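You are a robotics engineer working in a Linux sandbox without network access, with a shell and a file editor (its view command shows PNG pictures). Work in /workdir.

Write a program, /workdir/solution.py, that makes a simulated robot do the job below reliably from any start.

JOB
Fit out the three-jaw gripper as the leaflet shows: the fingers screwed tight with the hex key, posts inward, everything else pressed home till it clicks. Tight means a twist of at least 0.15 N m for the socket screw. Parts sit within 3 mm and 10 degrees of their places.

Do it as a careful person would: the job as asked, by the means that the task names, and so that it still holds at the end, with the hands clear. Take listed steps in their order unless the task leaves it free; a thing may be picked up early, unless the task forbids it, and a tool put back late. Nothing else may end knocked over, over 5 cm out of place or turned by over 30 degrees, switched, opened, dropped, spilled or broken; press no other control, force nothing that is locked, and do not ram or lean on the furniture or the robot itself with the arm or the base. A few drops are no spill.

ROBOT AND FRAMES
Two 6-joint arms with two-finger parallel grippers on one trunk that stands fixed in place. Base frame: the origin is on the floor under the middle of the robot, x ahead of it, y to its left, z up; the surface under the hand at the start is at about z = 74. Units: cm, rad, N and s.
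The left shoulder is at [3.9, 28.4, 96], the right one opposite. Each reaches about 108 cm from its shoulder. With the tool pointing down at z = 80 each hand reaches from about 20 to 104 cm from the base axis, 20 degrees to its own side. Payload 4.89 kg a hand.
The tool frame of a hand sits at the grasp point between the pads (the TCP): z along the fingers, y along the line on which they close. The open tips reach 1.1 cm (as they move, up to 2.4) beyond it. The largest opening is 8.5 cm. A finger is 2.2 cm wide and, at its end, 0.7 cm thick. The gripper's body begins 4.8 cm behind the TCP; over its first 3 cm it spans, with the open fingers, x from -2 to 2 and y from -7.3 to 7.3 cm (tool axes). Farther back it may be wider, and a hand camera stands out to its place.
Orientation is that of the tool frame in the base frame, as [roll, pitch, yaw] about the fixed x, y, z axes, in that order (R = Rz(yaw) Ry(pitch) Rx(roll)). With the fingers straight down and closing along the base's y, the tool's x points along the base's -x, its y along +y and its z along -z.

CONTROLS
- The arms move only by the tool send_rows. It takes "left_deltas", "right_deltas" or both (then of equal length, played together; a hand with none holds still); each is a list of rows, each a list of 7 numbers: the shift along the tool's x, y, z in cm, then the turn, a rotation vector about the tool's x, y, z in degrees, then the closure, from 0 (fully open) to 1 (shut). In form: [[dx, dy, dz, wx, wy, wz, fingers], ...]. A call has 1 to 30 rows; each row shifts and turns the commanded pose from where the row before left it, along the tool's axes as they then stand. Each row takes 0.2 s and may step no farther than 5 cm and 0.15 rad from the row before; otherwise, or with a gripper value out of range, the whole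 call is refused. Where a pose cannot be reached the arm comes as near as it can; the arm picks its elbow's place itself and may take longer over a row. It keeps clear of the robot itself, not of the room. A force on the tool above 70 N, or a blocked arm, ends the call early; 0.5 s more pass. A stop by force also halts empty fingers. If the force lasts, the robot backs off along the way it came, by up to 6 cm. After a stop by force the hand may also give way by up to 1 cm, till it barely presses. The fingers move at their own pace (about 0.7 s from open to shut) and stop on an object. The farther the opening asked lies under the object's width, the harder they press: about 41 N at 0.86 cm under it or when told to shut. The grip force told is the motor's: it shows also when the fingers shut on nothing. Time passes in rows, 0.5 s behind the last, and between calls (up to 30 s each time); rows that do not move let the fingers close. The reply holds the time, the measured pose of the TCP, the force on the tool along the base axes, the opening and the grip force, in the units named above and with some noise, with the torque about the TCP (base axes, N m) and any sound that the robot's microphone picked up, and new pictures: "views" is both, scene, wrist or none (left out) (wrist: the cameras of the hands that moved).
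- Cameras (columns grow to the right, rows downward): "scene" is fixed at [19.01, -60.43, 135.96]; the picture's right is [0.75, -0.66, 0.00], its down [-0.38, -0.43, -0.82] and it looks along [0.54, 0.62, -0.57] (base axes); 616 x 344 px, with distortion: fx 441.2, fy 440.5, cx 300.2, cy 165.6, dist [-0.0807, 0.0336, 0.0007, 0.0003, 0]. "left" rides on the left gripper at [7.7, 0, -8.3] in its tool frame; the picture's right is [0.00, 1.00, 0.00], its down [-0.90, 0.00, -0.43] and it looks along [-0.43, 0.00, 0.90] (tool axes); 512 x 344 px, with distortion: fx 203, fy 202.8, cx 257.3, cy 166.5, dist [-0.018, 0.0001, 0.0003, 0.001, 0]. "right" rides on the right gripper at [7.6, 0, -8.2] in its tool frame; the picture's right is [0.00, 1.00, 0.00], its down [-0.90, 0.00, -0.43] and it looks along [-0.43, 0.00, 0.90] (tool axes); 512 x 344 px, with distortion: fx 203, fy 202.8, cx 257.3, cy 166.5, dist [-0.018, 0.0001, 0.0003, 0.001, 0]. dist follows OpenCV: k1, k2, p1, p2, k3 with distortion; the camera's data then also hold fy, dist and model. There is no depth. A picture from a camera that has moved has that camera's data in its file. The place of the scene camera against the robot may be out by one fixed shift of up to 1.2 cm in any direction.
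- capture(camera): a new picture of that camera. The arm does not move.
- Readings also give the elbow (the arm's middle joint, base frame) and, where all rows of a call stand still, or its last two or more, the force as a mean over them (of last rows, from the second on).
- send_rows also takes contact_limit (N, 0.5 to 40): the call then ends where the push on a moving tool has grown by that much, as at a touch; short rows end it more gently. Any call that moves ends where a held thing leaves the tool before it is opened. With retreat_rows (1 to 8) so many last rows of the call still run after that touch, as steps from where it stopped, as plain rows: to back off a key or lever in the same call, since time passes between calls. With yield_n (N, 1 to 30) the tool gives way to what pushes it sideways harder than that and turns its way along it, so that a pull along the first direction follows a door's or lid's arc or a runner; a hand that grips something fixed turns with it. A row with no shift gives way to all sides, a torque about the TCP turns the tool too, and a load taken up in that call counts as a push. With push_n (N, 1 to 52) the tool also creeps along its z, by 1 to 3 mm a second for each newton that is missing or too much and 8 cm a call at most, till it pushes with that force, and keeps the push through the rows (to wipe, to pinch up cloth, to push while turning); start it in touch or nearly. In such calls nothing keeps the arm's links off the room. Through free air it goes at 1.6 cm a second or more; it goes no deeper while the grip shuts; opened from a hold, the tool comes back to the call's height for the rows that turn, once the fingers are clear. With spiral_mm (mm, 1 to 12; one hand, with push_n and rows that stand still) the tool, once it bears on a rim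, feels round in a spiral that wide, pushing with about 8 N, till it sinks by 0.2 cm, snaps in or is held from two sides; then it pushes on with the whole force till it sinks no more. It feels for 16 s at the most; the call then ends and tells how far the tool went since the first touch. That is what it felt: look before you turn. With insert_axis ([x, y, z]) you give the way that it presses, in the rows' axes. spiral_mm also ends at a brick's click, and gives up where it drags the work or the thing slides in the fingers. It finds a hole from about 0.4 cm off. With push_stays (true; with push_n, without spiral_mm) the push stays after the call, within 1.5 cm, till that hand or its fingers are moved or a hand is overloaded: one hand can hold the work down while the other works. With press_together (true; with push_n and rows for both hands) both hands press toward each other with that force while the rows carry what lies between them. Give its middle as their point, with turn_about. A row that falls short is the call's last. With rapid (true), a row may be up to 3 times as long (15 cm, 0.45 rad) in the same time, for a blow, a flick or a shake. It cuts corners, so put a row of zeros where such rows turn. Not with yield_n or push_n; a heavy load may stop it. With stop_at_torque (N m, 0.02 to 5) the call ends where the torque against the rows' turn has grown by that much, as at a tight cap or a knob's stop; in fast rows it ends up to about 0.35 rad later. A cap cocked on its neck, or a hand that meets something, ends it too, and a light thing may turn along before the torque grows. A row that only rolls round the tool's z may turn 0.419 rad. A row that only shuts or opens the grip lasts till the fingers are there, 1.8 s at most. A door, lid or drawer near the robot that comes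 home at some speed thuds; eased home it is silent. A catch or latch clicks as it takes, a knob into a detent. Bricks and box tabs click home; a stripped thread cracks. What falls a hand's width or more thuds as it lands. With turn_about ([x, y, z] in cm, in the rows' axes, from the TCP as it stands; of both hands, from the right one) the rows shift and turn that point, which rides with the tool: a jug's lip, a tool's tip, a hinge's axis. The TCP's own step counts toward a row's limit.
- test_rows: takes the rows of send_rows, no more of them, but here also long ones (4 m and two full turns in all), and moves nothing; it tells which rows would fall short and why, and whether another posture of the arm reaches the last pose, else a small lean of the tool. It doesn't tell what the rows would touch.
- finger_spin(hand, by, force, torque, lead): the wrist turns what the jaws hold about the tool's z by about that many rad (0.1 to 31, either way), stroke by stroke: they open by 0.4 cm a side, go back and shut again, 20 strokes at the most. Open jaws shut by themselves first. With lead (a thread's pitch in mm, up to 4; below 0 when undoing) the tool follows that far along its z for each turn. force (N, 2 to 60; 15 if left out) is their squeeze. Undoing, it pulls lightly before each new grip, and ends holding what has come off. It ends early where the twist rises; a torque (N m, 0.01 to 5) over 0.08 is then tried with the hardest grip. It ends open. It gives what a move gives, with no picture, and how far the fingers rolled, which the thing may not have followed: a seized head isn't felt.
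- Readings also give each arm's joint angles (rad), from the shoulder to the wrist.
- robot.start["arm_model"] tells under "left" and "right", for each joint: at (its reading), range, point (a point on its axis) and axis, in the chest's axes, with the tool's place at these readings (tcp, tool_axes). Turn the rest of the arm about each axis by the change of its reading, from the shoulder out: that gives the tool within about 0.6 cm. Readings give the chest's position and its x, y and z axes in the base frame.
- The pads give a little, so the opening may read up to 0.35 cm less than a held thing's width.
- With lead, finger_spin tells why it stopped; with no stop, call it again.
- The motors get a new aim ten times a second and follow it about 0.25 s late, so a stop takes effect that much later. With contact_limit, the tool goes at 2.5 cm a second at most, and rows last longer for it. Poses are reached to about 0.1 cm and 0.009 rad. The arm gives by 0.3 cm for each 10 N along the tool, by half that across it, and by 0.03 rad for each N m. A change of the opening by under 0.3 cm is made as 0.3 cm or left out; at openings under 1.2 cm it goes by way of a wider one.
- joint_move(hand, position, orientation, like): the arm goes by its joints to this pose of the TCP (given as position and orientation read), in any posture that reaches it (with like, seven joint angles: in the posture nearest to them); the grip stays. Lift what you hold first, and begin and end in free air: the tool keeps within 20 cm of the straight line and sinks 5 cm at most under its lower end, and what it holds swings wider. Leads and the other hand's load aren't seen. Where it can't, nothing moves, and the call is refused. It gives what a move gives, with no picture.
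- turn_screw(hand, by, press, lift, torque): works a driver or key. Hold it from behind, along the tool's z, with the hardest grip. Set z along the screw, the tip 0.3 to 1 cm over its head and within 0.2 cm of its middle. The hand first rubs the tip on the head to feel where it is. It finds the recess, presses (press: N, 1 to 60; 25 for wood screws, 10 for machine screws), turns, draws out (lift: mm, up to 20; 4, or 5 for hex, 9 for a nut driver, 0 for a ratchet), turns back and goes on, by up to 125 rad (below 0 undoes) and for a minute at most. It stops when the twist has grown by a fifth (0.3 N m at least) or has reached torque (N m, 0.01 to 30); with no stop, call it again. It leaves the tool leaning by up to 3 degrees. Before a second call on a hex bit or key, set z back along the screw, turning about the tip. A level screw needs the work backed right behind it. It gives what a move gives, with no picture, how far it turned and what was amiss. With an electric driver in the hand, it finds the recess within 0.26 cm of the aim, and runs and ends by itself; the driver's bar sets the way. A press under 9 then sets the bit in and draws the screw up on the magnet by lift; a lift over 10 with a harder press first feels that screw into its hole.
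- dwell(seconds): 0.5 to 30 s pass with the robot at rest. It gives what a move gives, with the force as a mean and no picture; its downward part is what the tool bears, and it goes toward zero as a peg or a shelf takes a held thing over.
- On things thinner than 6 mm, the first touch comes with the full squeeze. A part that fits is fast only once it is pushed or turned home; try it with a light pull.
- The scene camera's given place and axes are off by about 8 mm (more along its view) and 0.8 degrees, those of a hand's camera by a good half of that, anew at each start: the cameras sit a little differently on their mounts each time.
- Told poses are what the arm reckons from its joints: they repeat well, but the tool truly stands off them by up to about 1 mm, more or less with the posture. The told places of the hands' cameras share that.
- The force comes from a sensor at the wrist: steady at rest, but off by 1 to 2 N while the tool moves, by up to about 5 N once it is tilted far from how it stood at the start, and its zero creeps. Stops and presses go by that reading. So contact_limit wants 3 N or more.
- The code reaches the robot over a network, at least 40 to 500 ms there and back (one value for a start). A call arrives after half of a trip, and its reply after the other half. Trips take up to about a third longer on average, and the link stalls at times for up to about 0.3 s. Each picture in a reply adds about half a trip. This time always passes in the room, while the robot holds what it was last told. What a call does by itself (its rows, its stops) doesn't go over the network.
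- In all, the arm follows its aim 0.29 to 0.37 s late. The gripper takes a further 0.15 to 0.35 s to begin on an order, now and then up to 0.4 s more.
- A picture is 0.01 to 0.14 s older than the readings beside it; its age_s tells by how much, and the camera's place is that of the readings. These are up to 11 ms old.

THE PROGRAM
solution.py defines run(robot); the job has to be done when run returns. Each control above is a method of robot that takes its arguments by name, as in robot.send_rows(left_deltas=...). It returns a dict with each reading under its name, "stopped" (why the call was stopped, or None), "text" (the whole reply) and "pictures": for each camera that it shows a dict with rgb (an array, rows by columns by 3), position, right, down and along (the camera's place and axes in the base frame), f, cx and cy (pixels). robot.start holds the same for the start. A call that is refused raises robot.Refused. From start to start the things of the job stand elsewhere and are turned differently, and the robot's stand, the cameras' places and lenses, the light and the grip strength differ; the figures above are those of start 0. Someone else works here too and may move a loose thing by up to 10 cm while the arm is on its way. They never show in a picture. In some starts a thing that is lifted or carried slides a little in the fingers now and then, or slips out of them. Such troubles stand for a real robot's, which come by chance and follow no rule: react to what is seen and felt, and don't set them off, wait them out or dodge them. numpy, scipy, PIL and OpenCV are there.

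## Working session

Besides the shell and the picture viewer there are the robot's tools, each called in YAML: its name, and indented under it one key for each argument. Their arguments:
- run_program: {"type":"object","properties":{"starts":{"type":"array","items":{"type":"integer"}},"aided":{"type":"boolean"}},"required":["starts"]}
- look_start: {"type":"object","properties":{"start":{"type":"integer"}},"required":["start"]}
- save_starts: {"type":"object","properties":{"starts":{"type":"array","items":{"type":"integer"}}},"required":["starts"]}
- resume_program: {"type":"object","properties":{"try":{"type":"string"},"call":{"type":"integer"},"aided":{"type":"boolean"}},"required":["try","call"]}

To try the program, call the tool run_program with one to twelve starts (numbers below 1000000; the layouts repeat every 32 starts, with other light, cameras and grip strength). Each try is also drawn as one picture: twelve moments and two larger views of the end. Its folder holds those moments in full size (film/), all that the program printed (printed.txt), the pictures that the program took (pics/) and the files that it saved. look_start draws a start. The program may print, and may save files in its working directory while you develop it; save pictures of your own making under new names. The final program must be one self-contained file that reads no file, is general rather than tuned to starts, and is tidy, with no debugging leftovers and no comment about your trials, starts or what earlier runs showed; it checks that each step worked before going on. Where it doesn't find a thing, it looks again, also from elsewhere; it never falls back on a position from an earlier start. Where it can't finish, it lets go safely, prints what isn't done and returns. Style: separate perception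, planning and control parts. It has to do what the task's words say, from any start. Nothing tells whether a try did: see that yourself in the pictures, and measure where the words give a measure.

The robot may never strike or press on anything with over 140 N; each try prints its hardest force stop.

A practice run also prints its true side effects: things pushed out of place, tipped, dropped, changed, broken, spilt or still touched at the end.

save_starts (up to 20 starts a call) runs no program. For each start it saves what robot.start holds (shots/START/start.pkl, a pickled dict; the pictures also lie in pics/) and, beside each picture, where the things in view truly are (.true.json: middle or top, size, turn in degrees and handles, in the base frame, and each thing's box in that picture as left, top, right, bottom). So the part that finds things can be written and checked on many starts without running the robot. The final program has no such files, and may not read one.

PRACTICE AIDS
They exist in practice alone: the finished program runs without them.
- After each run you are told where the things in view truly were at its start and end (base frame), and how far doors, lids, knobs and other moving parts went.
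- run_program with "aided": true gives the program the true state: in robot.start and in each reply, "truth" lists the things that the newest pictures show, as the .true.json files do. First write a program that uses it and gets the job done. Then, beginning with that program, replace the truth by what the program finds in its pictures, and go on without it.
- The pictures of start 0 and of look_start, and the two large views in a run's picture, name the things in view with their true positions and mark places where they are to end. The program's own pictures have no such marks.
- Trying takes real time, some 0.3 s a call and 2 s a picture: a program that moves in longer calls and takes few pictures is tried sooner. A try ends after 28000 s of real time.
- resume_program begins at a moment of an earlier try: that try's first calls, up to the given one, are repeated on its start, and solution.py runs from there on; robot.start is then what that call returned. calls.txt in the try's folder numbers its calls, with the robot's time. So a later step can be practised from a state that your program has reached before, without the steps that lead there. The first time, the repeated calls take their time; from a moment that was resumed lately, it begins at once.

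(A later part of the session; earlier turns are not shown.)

```bash
cd /workdir && ls runs; cat runs/021_start3/log.txt | head -250
```

```text
002_start1
004_start0
005_start27
006_start27
007_start27
008_start27
009_start27
010_start27
011_start27
012_start27
013_start27
014_start27
015_start0
015_start4
015_start6
016_start10
016_start12
016_start15
016_start16
016_start18
016_start19
016_start20
016_start21
016_start29
016_start7
016_start8
016_start9
017_start2
018_start1
018_start13
018_start3
018_start5
019_start3
020_start3
021_start3
======= screw 0
#1  t=922.2 {'views': 'wrist'} | r[13] [54.19, -37.45, 92.71] lean[0.2, 0.2] yaw34.0 F[1.0, 0.3, 1.6] Tz-0.01 g3.56/0.0 PIC1 
TRUE sight same=True q=0.56 head=0 key [ -3.5 -39.7   5.5] err [-0.07 -0.17  0.  ] yaw 34.0 tilt 0
#2  t=923.9 {} | r[2] [54.18, -37.66, 89.77] lean[0.1, 0.4] yaw33.5 F[0.7, -0.1, 1.2] Tz0.0 g3.56/0.2 
#3  t=927.8 {'contact_limit': 4} | r[15] [54.12, -37.63, 84.76] lean[0.2, 0.3] yaw33.5 F[0.8, -0.4, 0.7] Tz0.01 g3.56/0.0 
#4  t=929.3 {} | r[1] [54.12, -37.63, 84.75] lean[0.2, 0.3] yaw33.5 F[0.4, -0.5, 1.0] Tz0.0 g2.0/35.1 
#5  t=931.0 {} | r[4] [54.1, -37.62, 92.77] lean[0.1, 0.4] yaw33.5 F[1.1, -0.2, -0.6] Tz-0.01 g2.0/34.8 
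tip [ 0.   0.  10.3]
#6  t=936.4 {} | r[22] [63.82, 1.41, 95.58] lean[0.3, 0.2] yaw191.5 F[1.0, 0.0, 0.6] Tz0.01 g2.0/34.4 
#7  t=938.9 {'contact_limit': 4} | r[12] [63.84, 1.4, 94.4] lean[0.3, 0.2] yaw191.5 F[0.6, -0.2, 1.8] Tz0.0 g2.0/34.8 
      >> stopped in row 9 (right hand): the force on the tool changed by as much as was asked; the commanded pose now lies on the row's line, as far along as the tool got
#8 capture t=None {'camera': 'right'} PIC2 
      >> taken
TRUE rim screw [ 6.1 -0.1 10.1] err [ 0.08 -0.04  1.45] yaw 117.0 tilt 0
TRUE rim key [ 6.1 -0.1 10.1] err [ 0.18  0.56 -4.95] yaw -168.0 tilt 1
   depth 0.0 tip at [ 0.12 -0.51 -0.05]
#9  t=940.3 {} | r[1] [63.82, 1.4, 95.0] lean[0.3, 0.2] yaw191.5 F[0.7, -0.2, -0.5] Tz-0.01 g2.0/35.5 
#10  t=941.7 {} | r[2] [63.65, 1.95, 94.96] lean[0.3, 0.2] yaw191.5 F[0.6, -1.1, 0.2] Tz-0.01 g2.0/34.8 
#11  t=943.6 {'contact_limit': 4} | r[8] [63.68, 1.93, 94.43] lean[0.3, 0.2] yaw191.5 F[0.4, 0.0, 2.4] Tz0.0 g2.0/34.7 
      >> stopped in row 6 (right hand): the force on the tool changed by as much as was asked; the commanded pose now lies on the row's line, as far along as the tool got
#12 capture t=None {'camera': 'right'} PIC3 
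      >> taken
TRUE peck 192 screw [ 6.1 -0.1 10.1] err [ 0.08 -0.04  1.45] yaw 117.0 tilt 0
TRUE peck 192 key [ 6.1 -0.1 10.1] err [ 0.28 -0.04 -4.95] yaw -168.0 tilt 1
   depth -0.03 tip at [-0.04  0.02 -0.02]
#13  t=959.7 {'push_n': 7, 'spiral_mm': 3} | r[4] [63.63, 1.92, 93.86] lean[0.0, -0.5] yaw191.6 F[1.7, 1.0, 2.4] Tz0.0 g2.0/35.2 
      >> the right tool went since the first touch: [-0.06, 0.0, -0.54] / stopped in row 4 (right hand): it sank and bears again, or is held from two sides; the commanded pose is now the measured one
#14 capture t=None {'camera': 'right'} PIC4 
      >> taken
TRUE spiral 192 screw [ 6.1 -0.1 10.1] err [ 0.08 -0.04  1.45] yaw 108.0 tilt 0
TRUE spiral 192 key [ 6.1 -0.1 10.1] err [ 0.18 -0.04 -4.55] yaw -168.0 tilt 2
   depth 0.54 tip at [ 0.03 -0.04 -0.59]
tip [-0.02110916 -0.04856075 10.30009645]
#15  t=966.6 {'turn_about': [-0.021109164646513343, -0.048560749438062746, 10.300096454767722], 'push_n': 4, 'stop_at_torque': 0.1} | r[28] [63.7, 1.96, 93.75] lean[-0.1, -0.1] yaw-133.3 F[0.9, -0.5, 3.6] Tz0.0 g2.0/35.2 
#16  t=967.7 {} | r[1] [63.65, 1.97, 94.72] lean[-0.1, -0.1] yaw-133.3 F[1.4, -0.5, -0.6] Tz-0.02 g2.0/34.6 
#17  t=971.4 {} | r[14] [63.62, 1.95, 94.72] lean[0.2, -0.6] yaw166.2 F[0.0, -0.5, 0.2] Tz0.01 g2.0/35.0 
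#18  t=973.9 {'contact_limit': 4} | r[7] [63.64, 1.95, 93.77] lean[-0.2, -0.4] yaw166.8 F[1.7, 0.1, 1.5] Tz0.0 g2.0/34.6 
      >> stopped in row 7 (right hand): the force on the tool changed by as much as was asked; the commanded pose now lies on the row's line, as far along as the tool got
   re-entry 0.02
#19  t=980.0 {'turn_about': [-0.021109164646513343, -0.048560749438062746, 10.300096454767722], 'push_n': 4, 'stop_at_torque': 0.1} | r[26] [63.74, 2.01, 93.65] lean[-0.4, 0.2] yaw-133.3 F[1.0, -0.3, 1.2] Tz0.01 g2.0/34.4 
#20  t=981.1 {} | r[1] [63.75, 2.01, 94.67] lean[-0.4, 0.2] yaw-133.3 F[0.6, -0.2, -0.1] Tz-0.01 g2.0/34.9 
#21  t=988.1 {} | r[30] [63.72, 1.99, 94.68] lean[0.1, -0.2] yaw116.3 F[0.8, -0.3, 0.1] Tz-0.01 g2.0/35.6 
#22  t=990.2 {} | r[6] [63.72, 1.99, 94.7] lean[0.1, -0.1] yaw166.4 F[0.4, 0.1, 0.2] Tz-0.02 g2.0/34.3 
#23  t=992.2 {'contact_limit': 4} | r[7] [63.7, 1.95, 93.92] lean[-0.1, 0.0] yaw166.4 F[-0.2, -0.1, -0.5] Tz-0.01 g2.0/34.4 
      >> stopped in row 6 (right hand): the force on the tool changed by as much as was asked; the commanded pose now lies on the row's line, as far along as the tool got
   re-entry 0.27
#24  t=998.6 {'turn_about': [-0.021109164646513343, -0.048560749438062746, 10.300096454767722], 'push_n': 4, 'stop_at_torque': 0.1} | r[25] [63.69, 2.0, 93.78] lean[-0.2, -0.2] yaw-133.5 F[-0.1, -1.4, 1.5] Tz0.0 g2.0/34.8 
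#25  t=999.7 {} | r[1] [63.68, 2.0, 94.8] lean[0.1, -0.4] yaw-133.6 F[0.5, -0.3, 0.2] Tz-0.01 g2.0/34.9 
#26  t=1006.6 {} | r[30] [63.74, 2.04, 94.78] lean[0.5, -0.0] yaw116.2 F[0.3, -0.3, 0.7] Tz0.01 g2.0/35.3 
#27  t=1008.8 {} | r[6] [63.75, 2.03, 94.79] lean[0.5, 0.1] yaw166.2 F[1.1, 0.4, 0.4] Tz-0.02 g2.0/34.4 
#28  t=1011.5 {'contact_limit': 4} | r[7] [63.68, 2.01, 93.56] lean[-0.3, 0.0] yaw166.8 F[1.1, 0.0, 2.2] Tz0.01 g2.0/34.1 
      >> stopped in row 7 (right hand): the force on the tool changed by as much as was asked; the commanded pose now lies on the row's line, as far along as the tool got
   re-entry -0.22
#29  t=1017.7 {'turn_about': [-0.021109164646513343, -0.048560749438062746, 10.300096454767722], 'push_n': 4, 'stop_at_torque': 0.1} | r[26] [63.72, 2.04, 93.46] lean[-0.4, 0.1] yaw-134.0 F[-0.8, 0.5, 3.1] Tz0.0 g2.0/34.7 
#30  t=1018.8 {} | r[1] [63.72, 2.03, 94.43] lean[0.0, -0.1] yaw-133.6 F[0.7, -0.1, 0.2] Tz-0.02 g2.0/34.5 
#31  t=1025.8 {} | r[30] [63.81, 2.0, 94.43] lean[-0.0, -0.2] yaw115.8 F[0.0, 0.1, 0.4] Tz-0.01 g2.0/35.3 
#32  t=1028.1 {} | r[6] [63.81, 2.0, 94.45] lean[-0.1, -0.2] yaw165.8 F[0.5, 0.2, 1.2] Tz-0.02 g2.0/35.1 
#33  t=1030.2 {'contact_limit': 4} | r[7] [63.7, 1.97, 93.71] lean[-0.1, -0.1] yaw165.9 F[-0.4, 0.0, -0.2] Tz0.02 g2.0/34.9 
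      >> stopped in row 7 (right hand): the force on the tool changed by as much as was asked; the commanded pose now lies on the row's line, as far along as the tool got
   re-entry 0.25
#34  t=1036.1 {'turn_about': [-0.021109164646513343, -0.048560749438062746, 10.300096454767722], 'push_n': 4, 'stop_at_torque': 0.1} | r[25] [63.75, 1.99, 93.56] lean[-0.2, 0.3] yaw-133.7 F[-2.0, -0.9, 3.9] Tz0.0 g2.0/34.7 
#35  t=1037.2 {} | r[1] [63.75, 2.05, 94.61] lean[-0.1, -0.1] yaw-133.8 F[0.9, -0.3, 0.4] Tz-0.01 g2.0/34.9 
#36  t=1044.1 {} | r[30] [63.82, 2.04, 94.6] lean[-0.2, 0.1] yaw116.4 F[0.6, -0.2, -0.1] Tz0.0 g2.0/34.8 
#37  t=1046.3 {} | r[6] [63.8, 2.01, 94.59] lean[0.1, 0.2] yaw166.5 F[0.8, 0.0, 0.8] Tz0.0 g2.0/34.8 
#38  t=1048.5 {'contact_limit': 4} | r[7] [63.85, 2.01, 93.82] lean[0.1, 0.2] yaw166.6 F[0.8, 0.1, 1.8] Tz0.0 g2.0/34.8 
      >> stopped in row 7 (right hand): the force on the tool changed by as much as was asked; the commanded pose now lies on the row's line, as far along as the tool got
   re-entry 0.26
#39  t=1054.6 {'turn_about': [-0.021109164646513343, -0.048560749438062746, 10.300096454767722], 'push_n': 4, 'stop_at_torque': 0.1} | r[26] [63.8, 2.0, 93.69] lean[-0.1, 0.5] yaw-133.5 F[-1.0, -1.1, 1.6] Tz0.01 g2.0/34.9 
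#40  t=1055.7 {} | r[1] [63.86, 2.09, 94.71] lean[-0.1, 0.3] yaw-133.5 F[0.5, 0.1, 0.2] Tz-0.02 g2.0/34.5 
#41  t=1062.7 {} | r[30] [63.83, 2.07, 94.76] lean[-0.0, -0.2] yaw116.5 F[-0.1, 0.0, 0.4] Tz-0.02 g2.0/34.9 
#42  t=1064.9 {} | r[6] [63.83, 2.07, 94.76] lean[-0.0, -0.2] yaw166.3 F[0.6, -0.1, 0.5] Tz-0.01 g2.0/34.9 
#43  t=1067.4 {'contact_limit': 4} | r[7] [63.71, 1.95, 93.62] lean[0.1, -0.1] yaw166.3 F[0.2, 0.6, -0.4] Tz-0.01 g2.0/35.0 
      >> stopped in row 7 (right hand): the force on the tool changed by as much as was asked; the commanded pose now lies on the row's line, as far along as the tool got
   re-entry -0.07
#44  t=1073.3 {'turn_about': [-0.021109164646513343, -0.048560749438062746, 10.300096454767722], 'push_n': 4, 'stop_at_torque': 0.1} | r[25] [63.78, 1.99, 93.35] lean[-0.1, 0.4] yaw-133.5 F[-3.2, -0.2, 3.3] Tz0.0 g2.0/34.5 
#45  t=1074.5 {} | r[1] [63.82, 1.98, 94.43] lean[-0.0, -0.3] yaw-133.2 F[0.5, -0.3, 0.3] Tz-0.02 g2.0/34.5 
#46  t=1081.4 {} | r[30] [63.83, 1.96, 94.4] lean[-0.1, -0.1] yaw116.2 F[0.5, -0.4, 0.3] Tz-0.02 g2.0/34.6 
#47  t=1083.5 {} | r[6] [63.91, 1.99, 94.39] lean[0.0, 0.4] yaw166.2 F[0.8, -0.1, 0.1] Tz0.0 g2.0/35.0 
#48  t=1086.0 {'contact_limit': 4} | r[7] [63.68, 1.96, 93.19] lean[-0.0, 0.0] yaw166.2 F[2.1, 0.1, -1.2] Tz0.02 g2.0/34.7 
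      >> stopped in row 7 (right hand): the force on the tool changed by as much as was asked; the commanded pose now lies on the row's line, as far along as the tool got
   re-entry -0.16
#49  t=1091.6 {'turn_about': [-0.021109164646513343, -0.048560749438062746, 10.300096454767722], 'push_n': 4, 'stop_at_torque': 0.1} | r[25] [63.65, 1.99, 93.11] lean[0.1, -0.2] yaw-102.4 F[0.7, -1.3, 1.8] Tz0.03 g2.0/34.9 
      >> stopped in row 25 (right hand): the torque grew by the amount asked; the commanded pose is now the measured one
#50 capture t=None {'camera': 'right'} PIC5 
      >> taken
TRUE stop screw [ 6.1 -0.1 10.1] err [ 0.08 -0.04  2.25] yaw 105.0 tilt 0
TRUE stop key [ 6.1 -0.1 10.1] err [ 0.08  0.06 -3.75] yaw -100.0 tilt 1
   depth 1.29 tip at [-0.04  0.03 -1.34]
#51  t=1093.3 {'turn_about': [-0.021109164646513343, -0.048560749438062746, 10.300096454767722]} | r[2] [63.67, 1.98, 93.11] lean[0.1, -0.2] yaw-103.3 F[0.5, 0.0, 0.4] Tz0.0 g2.0/34.9 
#52  t=1094.6 {'turn_about': [-0.021109164646513343, -0.048560749438062746, 10.300096454767722]} | r[2] [63.67, 1.98, 93.11] lean[0.1, -0.2] yaw-106.6 F[0.6, 0.3, 0.8] Tz0.01 g2.0/35.1 
#53  t=1096.0 {'turn_about': [-0.021109164646513343, -0.048560749438062746, 10.300096454767722]} | r[2] [63.67, 1.99, 93.11] lean[0.0, -0.2] yaw-109.4 F[1.0, 0.2, 0.4] Tz-0.01 g2.0/35.0 
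#54  t=1097.3 {'turn_about': [-0.021109164646513343, -0.048560749438062746, 10.300096454767722]} | r[2] [63.67, 1.99, 93.11] lean[0.0, -0.2] yaw-112.4 F[1.2, 0.3, 1.1] Tz0.04 g2.0/34.6 
#55  t=1098.6 {'turn_about': [-0.021109164646513343, -0.048560749438062746, 10.300096454767722]} | r[2] [63.68, 2.02, 93.11] lean[-0.2, -0.1] yaw-115.1 F[0.6, 0.4, 0.7] Tz0.24 g2.0/35.0 
#56  t=1100.0 {'turn_about': [-0.021109164646513343, -0.048560749438062746, 10.300096454767722]} | r[2] [63.67, 2.01, 93.11] lean[-0.1, -0.3] yaw-117.9 F[2.0, 1.3, 0.4] Tz0.39 g2.0/34.8 
#57 capture t=None {'camera': 'right'} PIC6 
      >> taken
TRUE tight screw [ 6.1 -0.1 10.1] err [ 0.08 -0.04  2.25] yaw 101.0 tilt 0
TRUE tight key [ 6.1 -0.1 10.1] err [ 0.08  0.06 -3.75] yaw -118.0 tilt 1
   depth 1.29 tip at [-0.02  0.02 -1.34]
#58  t=1101.5 {'turn_about': [-0.021109164646513343, -0.048560749438062746, 10.300096454767722]} | r[1] [63.67, 2.02, 93.12] lean[-0.1, -0.3] yaw-116.5 F[0.7, 0.4, 0.8] Tz0.0 g2.0/34.7 
#59  t=1102.6 {'turn_about': [-0.021109164646513343, -0.048560749438062746, 10.300096454767722]} | r[1] [63.67, 2.02, 93.12] lean[-0.1, -0.2] yaw-114.4 F[0.2, -0.4, 0.7] Tz0.01 g2.0/35.3 
#60  t=1103.7 {'turn_about': [-0.021109164646513343, -0.048560749438062746, 10.300096454767722]} | r[1] [63.67, 2.02, 93.11] lean[-0.1, -0.2] yaw-112.5 F[0.7, 0.2, 0.5] Tz0.01 g2.0/34.9 
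#61  t=1105.1 {} | r[2] [63.65, 2.01, 95.12] lean[-0.1, -0.2] yaw-112.5 F[0.9, -0.4, 0.2] Tz-0.01 g2.0/34.8 
#62 capture t=None {'camera': 'right'} PIC7 
      >> taken
TRUE out screw [ 6.1 -0.1 10.1] err [ 0.08 -0.04  2.25] yaw 101.0 tilt 0
TRUE out key [ 6.1 -0.1 10.1] err [ 0.08  0.06 -5.75] yaw -112.0 tilt 1
   depth -0.72 tip at [-0.04  0.03  0.67]
======= screw 1
tip [ 0.   0.  10.3]
#63  t=1112.4 {} | r[30] [56.64, 5.51, 99.01] lean[-0.0, -0.1] yaw125.2 F[0.9, 0.1, 0.7] Tz0.01 g2.0/35.4 
#64  t=1115.3 {} | r[10] [54.53, 6.61, 95.48] lean[0.0, 0.1] yaw199.1 F[0.0, -0.1, 0.6] Tz0.01 g2.0/34.8 
#65  t=1117.9 {'contact_limit': 4} | r[12] [54.49, 6.58, 94.37] lean[0.2, 0.1] yaw199.0 F[0.2, -0.4, 2.1] Tz0.02 g2.0/34.9 
      >> stopped in row 9 (right hand): the force on the tool changed by as much as was asked; the commanded pose now lies on the row's line, as far along as the tool got
#66 capture t=None {'camera': 'right'} PIC8 
      >> taken
TRUE rim screw [-3.   5.3 10.1] err [ 0.04 -0.04  1.45] yaw -92.0 tilt 0
TRUE rim key [-3.   5.3 10.1] err [ 0.24  0.66 -4.95] yaw -161.0 tilt 1
   depth 0.0 tip at [ 0.17 -0.57 -0.08]
#67  t=1119.4 {} | r[1] [54.5, 6.58, 94.92] lean[0.2, 0.1] yaw199.0 F[0.7, -0.3, -0.1] Tz-0.02 g2.0/34.5 
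#68  t=1120.8 {} | r[2] [54.33, 7.1, 94.94] lean[0.2, 0.1] yaw199.0 F[0.8, -0.6, 0.3] Tz-0.01 g2.0/34.6 
#69  t=1122.7 {'contact_limit': 4} | r[8] [54.3, 7.11, 94.36] lean[0.2, 0.1] yaw199.0 F[1.1, 0.0, 2.1] Tz0.0 g2.0/35.3 
      >> stopped in row 6 (right hand): the force on the tool changed by as much as was asked; the commanded pose now lies on the row's line, as far along as the tool got
#70 capture t=None {'camera': 'right'} PIC9 
      >> taken
TRUE peck 199 screw [-3.   5.3 10.1] err [ 0.04 -0.04  1.45] yaw -92.0 tilt 0
TRUE peck 199 key [-3.   5.3 10.1] err [ 0.44  0.16 -4.95] yaw -161.0 tilt 1
   depth 0.01 tip at [-0.02 -0.04 -0.09]
#71  t=1140.7 {'push_n': 7, 'spiral_mm': 3} | r[4] [54.57, 7.23, 94.16] lean[0.1, 0.0] yaw198.2 F[0.0, -2.1, 8.3] Tz0.01 g2.0/34.4 
      >> the right tool went since the first touch: [0.27, 0.14, -0.18]
#72 capture t=None {'camera': 'right'} PIC10 
      >> taken
TRUE spiral 199 screw [-3.   5.3 10.1] err [ 0.04 -0.04  1.45] yaw -99.0 tilt 0
TRUE spiral 199 key [-3.   5.3 10.1] err [ 0.14  0.06 -4.85] yaw -162.0 tilt 1
   depth 0.21 tip at [ 0.26  0.06 -0.29]
#73  t=1142.1 {} | r[1] [54.56, 7.23, 94.44] lean[0.8, 0.1] yaw199.1 F[0.2, -0.7, 0.6] Tz0.01 g2.0/34.8 
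#74  t=1143.6 {} | r[3] [54.23, 7.3, 94.97] lean[-0.1, -0.1] yaw187.1 F[-0.1, -0.3, 0.4] Tz0.0 g2.0/34.9 
#75  t=1145.6 {'contact_limit': 4} | r[8] [54.2, 7.29, 94.29] lean[-0.1, -0.1] yaw187.2 F[1.0, 0.4, 2.6] Tz0.0 g2.0/34.5 
      >> stopped in row 6 (right hand): the force on the tool changed by as much as was asked; the commanded pose now lies on the row's line, as far along as the tool got
#76 capture t=None {'camera': 'right'} PIC11 
      >> taken
TRUE peck 187 screw [-3.   5.3 10.1] err [ 0.04 -0.04  1.45] yaw -99.0 tilt 0
TRUE peck 187 key [-3.   5.3 10.1] err [ 0.54 -0.04 -4.95] yaw -173.0 tilt 1
   depth 0.08 tip at [-0.07  0.05 -0.16]
#77  t=1163.6 {'push_n': 7, 'spiral_mm': 3} | r[4] [54.53, 7.3, 94.1] lean[0.0, 0.0] yaw188.1 F[-3.2, -1.6, 7.2] Tz-0.01 g2.0/34.9 
      >> the right tool went since the first touch: [0.31, -0.01, -0.19]
#78 capture t=None {'camera': 'right'} PIC12 
      >> taken
TRUE spiral 187 screw [-3.   5.3 10.1] err [ 0.04 -0.04  1.45] yaw -101.0 tilt 0
TRUE spiral 187 key [-3.   5.3 10.1] err [ 0.14 -0.04 -4.85] yaw -172.0 tilt 1
   depth 0.27 tip at [ 0.23  0.08 -0.35]
#79  t=1165.1 {} | r[1] [54.65, 7.28, 94.39] lean[0.2, -0.7] yaw187.1 F[1.1, -0.3, 0.6] Tz-0.01 g2.0/34.6 
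#80  t=1166.6 {} | r[3] [54.39, 7.27, 94.97] lean[0.2, 0.3] yaw175.1 F[1.6, 0.1, 0.0] Tz0.0 g2.0/34.2 
#81  t=1168.6 {'contact_limit': 4} | r[8] [54.41, 7.29, 94.19] lean[0.2, 0.3] yaw175.2 F[0.5, -0.2, 2.0] Tz-0.01 g2.0/34.4 
      >> stopped in row 7 (right hand): the force on the tool changed by as much as was asked; the commanded pose now lies on the row's line, as far along as the tool got
#82 capture t=None {'camera': 'right'} PIC13 
      >> taken
TRUE peck 175 screw [-3.   5.3 10.1] err [ 0.04 -0.04  1.45] yaw -101.0 tilt 0
TRUE peck 175 key [-3.   5.3 10.1] err [ 0.34 -0.04 -4.95] yaw 175.0 tilt 1
   depth 0.18 tip at [ 0.07  0.05 -0.26]
#83  t=1186.5 {'push_n': 7, 'spiral_mm': 3} | r[4] [54.55, 7.06, 93.64] lean[0.9, 0.6] yaw175.4 F[-1.2, 4.5, 7.5] Tz-0.03 g2.0/34.5 
      >> the right tool went since the first touch: [0.16, -0.24, -0.56]
#84 capture t=None {'camera': 'right'} PIC14 
      >> taken
TRUE spiral 175 screw [-3.   5.3 10.1] err [ 0.04 -0.04  1.45] yaw -98.0 tilt 0
TRUE spiral 175 key [-3.   5.3 10.1] err [ 0.14  0.06 -4.55] yaw 176.0 tilt 2
   depth 0.73 tip at [ 0.16 -0.05 -0.81]
tip [ 0.08949961 -0.03970061 10.30150994]
#85  t=1194.6 {'turn_about': [0.08949960968052868, -0.0397006051499199, 10.301509940730737], 'push_n': 4, 'stop_at_torque': 0.1} | r[26] [54.6, 7.01, 93.52] lean[0.4, 0.8] yaw-126.3 F[-1.5, 3.0, 3.6] Tz0.01 g2.0/34.9 
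#86  t=1195.8 {} | r[1] [54.63, 6.87, 94.52] lean[-0.0, -0.0] yaw-126.4 F[0.6, -0.8, -0.1] Tz0.0 g2.0/35.0 
#87  t=1202.8 {} | r[30] [54.55, 7.27, 94.52] lean[-0.3, 0.2] yaw123.4 F[0.0, -0.5, 0.1] Tz0.0 g2.0/34.5 
#88  t=1205.0 {} | r[6] [54.49, 7.29, 94.56] lean[-0.1, -0.1] yaw173.5 F[0.6, -0.1, 0.6] Tz-0.01 g2.0/34.6 
#89  t=1207.0 {'contact_limit': 4} | r[7] [54.41, 7.28, 93.84] lean[-0.1, 0.1] yaw173.5 F[0.0, -0.5, -0.3] Tz-0.02 g2.0/35.0 
      >> stopped in row 6 (right hand): the force on the tool changed by as much as was asked; the commanded pose now lies on the row's line, as far along as the tool got
   re-entry 0.32
#90  t=1213.3 {'turn_about': [0.08949960968052868, -0.0397006051499199, 10.301509940730737], 'push_n': 4, 'stop_at_torque': 0.1} | r[25] [54.58, 7.18, 93.64] lean[-0.5, 0.8] yaw-126.4 F[-1.3, -3.1, 2.1] Tz0.01 g2.0/34.6 
#91  t=1214.4 {} | r[1] [54.66, 7.21, 94.71] lean[-0.0, 0.4] yaw-126.0 F[0.3, -0.4, 0.6] Tz-0.02 g2.0/34.9 
#92  t=1221.5 {} | r[30] [54.61, 7.27, 94.69] lean[0.1, -0.1] yaw123.4 F[1.0, -0.1, 0.0] Tz-0.01 g2.0/35.2 
#93  t=1223.6 {} | r[6] [54.61, 7.28, 94.69] lean[-0.0, -0.1] yaw173.3 F[1.0, -0.7, 0.7] Tz0.0 g2.0/34.2 
#94  t=1225.9 {'contact_limit': 4} | r[7] [54.54, 7.2, 93.89] lean[-0.1, -0.1] yaw173.2 F[1.1, -0.3, 1.9] Tz0.0 g2.0/34.9 
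      >> stopped in row 7 (right hand): the force on the tool changed by as much as was asked; the commanded pose now lies on the row's line, as far along as the tool got
   re-entry 0.25
#95  t=1231.8 {'turn_about': [0.08949960968052868, -0.0397006051499199, 10.301509940730737], 'push_n': 4, 'stop_at_torque': 0.1} | r[25] [54.52, 7.14, 93.62] lean[-0.1, 0.4] yaw-125.6 F[-2.8, -1.6, 3.9] Tz0.01 g2.0/35.2 
#96  t=1232.9 {} | r[1] [54.59, 7.11, 94.65] lean[0.1, -0.3] yaw-125.3 F[0.9, -0.4, 0.3] Tz-0.01 g2.0/35.0 
#97  t=1239.9 {} | r[30] [54.6, 7.15, 94.63] lean[-0.2, -0.2] yaw123.9 F[0.8, -0.2, 0.0] Tz0.0 g2.0/34.7 
#98  t=1242.0 {} | r[6] [54.6, 7.15, 94.63] lean[-0.2, 0.0] yaw174.0 F[0.8, 0.2, -0.5] Tz0.0 g2.0/34.9 
#99  t=1244.1 {'contact_limit': 4} | r[7] [54.49, 7.19, 93.82] lean[-0.2, 0.0] yaw174.0 F[1.3, -0.1, 1.6] Tz0.0 g2.0/34.9 
      >> stopped in row 7 (right hand): the force on the tool changed by as much as was asked; the commanded pose now lies on the row's line, as far along as the tool got
   re-entry 0.2
#100  t=1250.0 {'turn_about': [0.08949960968052868, -0.0397006051499199, 10.301509940730737], 'push_n': 4, 'stop_at_torque': 0.1} | r[25] [54.5, 7.17, 93.52] lean[-0.4, 0.4] yaw-126.0 F[-0.8, 0.5, 3.3] Tz0.01 g2.0/34.7 
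#101  t=1251.1 {} | r[1] [54.61, 7.09, 94.55] lean[-0.4, 0.4] yaw-126.0 F[0.9, -0.2, 0.2] Tz0.0 g2.0/35.4 
#102  t=1258.0 {} | r[30] [54.59, 7.09, 94.55] lean[0.1, -0.0] yaw123.9 F[0.5, -0.3, 0.2] Tz0.01 g2.0/35.1 
#103  t=1260.2 {} | r[6] [54.57, 7.08, 94.57] lean[0.4, -0.2] yaw173.8 F[0.9, -0.1, 0.5] Tz0.0 g2.0/34.7 
#104  t=1262.4 {'contact_limit': 4} | r[7] [54.49, 7.15, 93.76] lean[0.4, -0.2] yaw173.8 F[1.7, -0.3, 1.6] Tz0.0 g2.0/34.8 
      >> stopped in row 7 (right hand): the force on the tool changed by as much as was asked; the commanded pose now lies on the row's line, as far along as the tool got
   re-entry 0.24
#105  t=1268.4 {'turn_about': [0.08949960968052868, -0.0397006051499199, 10.301509940730737], 'push_n': 4, 'stop_at_torque': 0.1} | r[25] [54.5, 7.17, 93.38] lean[-0.3, 0.2] yaw-126.1 F[-2.0, -1.7, 0.6] Tz0.02 g2.0/34.8 
#106  t=1269.5 {} | r[1] [54.59, 7.13, 94.45] lean[0.1, -0.1] yaw-125.7 F[1.0, -0.3, -0.3] Tz-0.02 g2.0/35.1 
#107  t=1276.4 {} | r[30] [54.6, 7.16, 94.41] lean[-0.0, 0.0] yaw123.7 F[0.3, -0.7, 0.5] Tz-0.01 g2.0/34.7 
#108  t=1278.6 {} | r[6] [54.59, 7.14, 94.45] lean[0.3, -0.0] yaw173.5 F[0.9, -0.5, 0.2] Tz-0.01 g2.0/34.9 
#109  t=1280.5 {'contact_limit': 4} | r[7] [54.54, 7.07, 93.75] lean[0.3, -0.0] yaw174.0 F[0.8, -0.5, 2.5] Tz-0.01 g2.0/34.9 
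      >> stopped in row 6 (right hand): the force on the tool changed by as much as was asked; the commanded pose now lies on the row's line, as far along as the tool got
   re-entry 0.37
#110  t=1286.6 {'turn_about': [0.08949960968052868, -0.0397006051499199, 10.301509940730737], 'push_n': 4, 'stop_at_torque': 0.1} | r[25] [54.53, 7.1, 93.35] lean[-0.1, 0.4] yaw-126.1 F[-2.4, 0.2, 1.5] Tz0.01 g2.0/35.0 
#111  t=1287.7 {} | r[1] [54.54, 7.09, 94.41] lean[-0.2, -0.1] yaw-126.2 F[1.0, 0.0, -0.1] Tz-0.01 g2.0/34.9 
#112  t=1294.7 {} | r[30] [54.53, 7.13, 94.41] lean[0.1, -0.1] yaw124.0 F[0.8, -0.4, 0.1] Tz0.01 g2.0/34.5 
#113  t=1296.9 {} | r[6] [54.55, 7.14, 94.41] lean[0.0, -0.1] yaw174.1 F[0.9, 0.1, -0.3] Tz0.0 g2.0/34.5 
#114  t=1298.9 {'contact_limit': 4} | r[7] [54.53, 7.15, 93.66] lean[0.0, -0.1] yaw174.1 F[0.5, 0.2, 2.0] Tz-0.02 g2.0/34.7 
      >> stopped in row 6 (right hand): the force on the tool changed by as much as was asked; the commanded pose now lies on the row's line, as far along as the tool got
   re-entry 0.31
#115  t=1305.0 {'turn_about': [0.08949960968052868, -0.0397006051499199, 10.301509940730737], 'push_n': 4, 'stop_at_torque': 0.1} | r[26] [54.54, 7.05, 93.54] lean[0.4, 0.5] yaw-126.1 F[-2.2, 1.5, 3.6] Tz0.02 g2.0/35.1 
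#116  t=1306.2 {} | r[1] [54.68, 7.03, 94.57] lean[0.1, 0.0] yaw-125.8 F[0.7, -0.5, 0.1] Tz-0.01 g2.0/34.8 
#117  t=1313.1 {} | r[30] [54.4, 7.28, 94.56] lean[-0.0, -0.1] yaw124.0 F[0.8, -0.1, 0.0] Tz-0.02 g2.0/34.5 
#118  t=1315.2 {} | r[6] [54.32, 7.33, 94.58] lean[-0.1, -0.2] yaw173.7 F[1.2, -0.3, 0.8] Tz0.0 g2.0/34.8 
#119  t=1317.6 {'contact_limit': 4} | r[7] [54.37, 7.28, 93.5] lean[-0.1, -0.1] yaw174.2 F[0.1, -0.2, 1.7] Tz-0.02 g2.0/34.5 
      >> stopped in row 7 (right hand): the force on the tool changed by as much as was asked; the commanded pose now lies on the row's line, as far along as the tool got
   re-entry -0.04
#120  t=1323.8 {'turn_about': [0.08949960968052868, -0.0397006051499199, 10.301509940730737], 'push_n': 4, 'stop_at_torque': 0.1} | r[26] [54.49, 7.14, 93.29] lean[-0.2, 0.2] yaw-125.9 F[-0.3, -2.5, 1.9] Tz0.0 g2.0/34.4 
#121  t=1325.0 {} | r[1] [54.51, 7.21, 94.39] lean[0.2, -0.1] yaw-126.2 F[0.1, -0.7, -0.2] Tz-0.02 g2.0/34.8 
#122  t=1331.9 {} | r[30] [54.56, 7.21, 94.36] lean[-0.1, -0.1] yaw124.0 F[0.6, -0.5, -0.3] Tz0.0 g2.0/34.4 
#123  t=1334.1 {} | r[6] [54.52, 7.17, 94.35] lean[-0.1, -0.2] yaw174.0 F[0.8, 0.1, -0.3] Tz0.01 g2.0/34.4 
#124  t=1336.2 {'contact_limit': 4} | r[7] [54.51, 7.18, 93.52] lean[-0.1, -0.2] yaw174.0 F[0.7, 0.0, 2.2] Tz0.01 g2.0/35.1 
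      >> stopped in row 7 (right hand): the force on the tool changed by as much as was asked; the commanded pose now lies on the row's line, as far along as the tool got
   re-entry 0.23
#125  t=1342.4 {'turn_about': [0.08949960968052868, -0.0397006051499199, 10.301509940730737], 'push_n': 4, 'stop_at_torque': 0.1} | r[25] [54.52, 7.12, 93.2] lean[-0.1, 0.3] yaw-125.8 F[-1.5, -0.4, 3.7] Tz0.01 g2.0/34.6 
#126  t=1343.5 {} | r[1] [54.68, 7.14, 94.22] lean[-0.3, 0.1] yaw-125.7 F[1.0, -0.2, 0.1] Tz-0.01 g2.0/34.9 
#127  t=1350.4 {} | r[30] [54.4, 7.23, 94.24] lean[-0.1, -0.3] yaw124.0 F[0.8, -0.3, 0.5] Tz-0.02 g2.0/34.3 
#128  t=1352.7 {} | r[6] [54.39, 7.25, 94.27] lean[-0.0, -0.3] yaw174.0 F[1.4, -0.5, 0.1] Tz0.0 g2.0/34.6 
#129  t=1355.6 {'contact_limit': 4} | r[7] [54.32, 7.26, 93.06] lean[0.0, -0.2] yaw174.1 F[0.6, -0.3, 1.8] Tz0.0 g2.0/35.1 
      >> stopped in row 7 (right hand): the force on the tool changed by as much as was asked; the commanded pose now lies on the row's line, as far along as the tool got
   re-entry -0.14
#130  t=1361.7 {'turn_about': [0.08949960968052868, -0.0397006051499199, 10.301509940730737], 'push_n': 4, 'stop_at_torque': 0.1} | r[26] [54.38, 7.14, 92.89] lean[-0.1, -0.4] yaw-125.7 F[1.0, -1.0, 3.4] Tz0.09 g2.0/34.8 
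#131  t=1362.8 {} | r[1] [54.4, 7.22, 93.94] lean[0.0, -0.6] yaw-125.8 F[0.1, -0.2, 1.9] Tz-0.05 g2.0/35.2 
#132  t=1369.8 {} | r[30] [54.43, 7.18, 93.92] lean[0.1, 0.1] yaw123.8 F[0.6, 0.2, -0.3] Tz0.01 g2.0/34.8 
#133  t=1371.9 {} | r[6] [54.42, 7.17, 93.96] lean[0.2, -0.1] yaw173.9 F[0.7, 0.5, 0.0] Tz-0.01 g2.0/34.6 
#134  t=1373.9 {'contact_limit': 4} | r[7] [54.37, 7.23, 93.09] lean[0.2, -0.0] yaw174.0 F[1.1, 0.9, -0.7] Tz0.02 g2.0/34.8 
      >> stopped in row 6 (right hand): the force on the tool changed by as much as was asked; the commanded pose now lies on the row's line, as far along as the tool got
   re-entry 0.2
#135  t=1375.1 {'turn_about': [0.08949960968052868, -0.0397006051499199, 10.301509940730737], 'push_n': 4, 'stop_at_torque': 0.1} | r[25] [54.38, 7.24, 93.09] lean[0.2, -0.0] yaw167.7 F[1.8, -0.1, -0.3] Tz0.04 g2.0/34.3 
      >> stopped in row 3 (right hand): the torque grew by the amount asked; the commanded pose is now the measured one
#136 capture t=None {'camera': 'right'} PIC15 
      >> taken
TRUE stop screw [-3.   5.3 10.1] err [ 0.04 -0.04  2.25] yaw -104.0 tilt 0
TRUE stop key [-3.   5.3 10.1] err [ 0.24 -0.04 -3.95] yaw 169.0 tilt 2
   depth 1.28 tip at [-0.06  0.03 -1.36]
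#137  t=1376.8 {'turn_about': [0.08949960968052868, -0.0397006051499199, 10.301509940730737]} | r[2] [54.37, 7.26, 93.09] lean[0.3, -0.1] yaw166.3 F[1.1, -0.1, 0.7] Tz0.0 g2.0/35.1 
#138  t=1378.1 {'turn_about': [0.08949960968052868, -0.0397006051499199, 10.301509940730737]} | r[2] [54.37, 7.26, 93.14] lean[0.3, -0.1] yaw163.3 F[1.2, -0.2, 0.3] Tz0.01 g2.0/34.8 
#139  t=1379.4 {'turn_about': [0.08949960968052868, -0.0397006051499199, 10.301509940730737]} | r[2] [54.37, 7.26, 93.11] lean[0.3, -0.1] yaw160.0 F[1.4, -0.1, 0.6] Tz-0.01 g2.0/34.5 
#140  t=1380.8 {'turn_about': [0.08949960968052868, -0.0397006051499199, 10.301509940730737]} | r[2] [54.38, 7.27, 93.11] lean[0.2, -0.1] yaw157.3 F[1.0, -0.1, 1.4] Tz0.1 g2.0/34.9 
#141  t=1382.2 {'turn_about': [0.08949960968052868, -0.0397006051499199, 10.301509940730737]} | r[2] [54.4, 7.28, 93.11] lean[0.3, -0.0] yaw154.5 F[2.1, -0.1, 0.9] Tz0.34 g2.0/34.6 
```

```bash
cd /workdir && ls runs/020_start3; grep -l turn_screw runs/*/calls.txt runs/*/log.txt 2>/dev/null; cat runs/020_start3/log.txt | cut -c1-420 | head -60
```

```text
calls.txt
data.pkl
film
film.png
log.txt
pics
printed.txt
solution.py
runs/010_start27/calls.txt
======= screw 0
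#1  t=922.2 {'views': 'wrist'} | r[13] [54.2, -37.48, 92.74] lean[0.1, 0.2] yaw34.2 F[1.0, 0.2, 1.4] Tz-0.01 g3.56/0.1 PIC1 
Traceback (most recent call last):
  File "solution.py", line 1647, in run
    hand = job.take_key(place)
  File "solution.py", line 1522, in take_key
    if not (key and self.grasp(key, lambda part: self.planner.key_grip(part, place))):
                    ~~~~~~~~~~^^^^^^^^^^^^^^^^^^^^^^^^^^^^^^^^^^^^^^^^^^^^^^^^^^^^^^
  File "solution.py", line 1336, in grasp
    if self.sight(part, grip.hand, grip.hover):
       ~~~~~~~~~~^^^^^^^^^^^^^^^^^^^^^^^^^^^^^
  File "solution.py", line 1611, in sight
    same = super().sight(part, hand, pose); s.tell(f'sight same={same} q={part.quality:.2f} head={heading(part.axis):.0f}', part.kind, part.pose.p); return same
                                            ~~~~~~^^^^^^^^^^^^^^^^^^^^^^^^^^^^^^^^^^^^^^^^^^^^^^^^^^^^^^^^^^^^^^^^^^^^^^^^^^^^^^^^^^^^^^^^^^^^^^^^^
  File "solution.py", line 1607, in tell
    t = s.true(kind, p)
  File "solution.py", line 1604, in true
    c = [t for t in s.robot.truth or [] if kind_of(t) is kind]
                                           ^^^^^^^
NameError: name 'kind_of' is not defined
```

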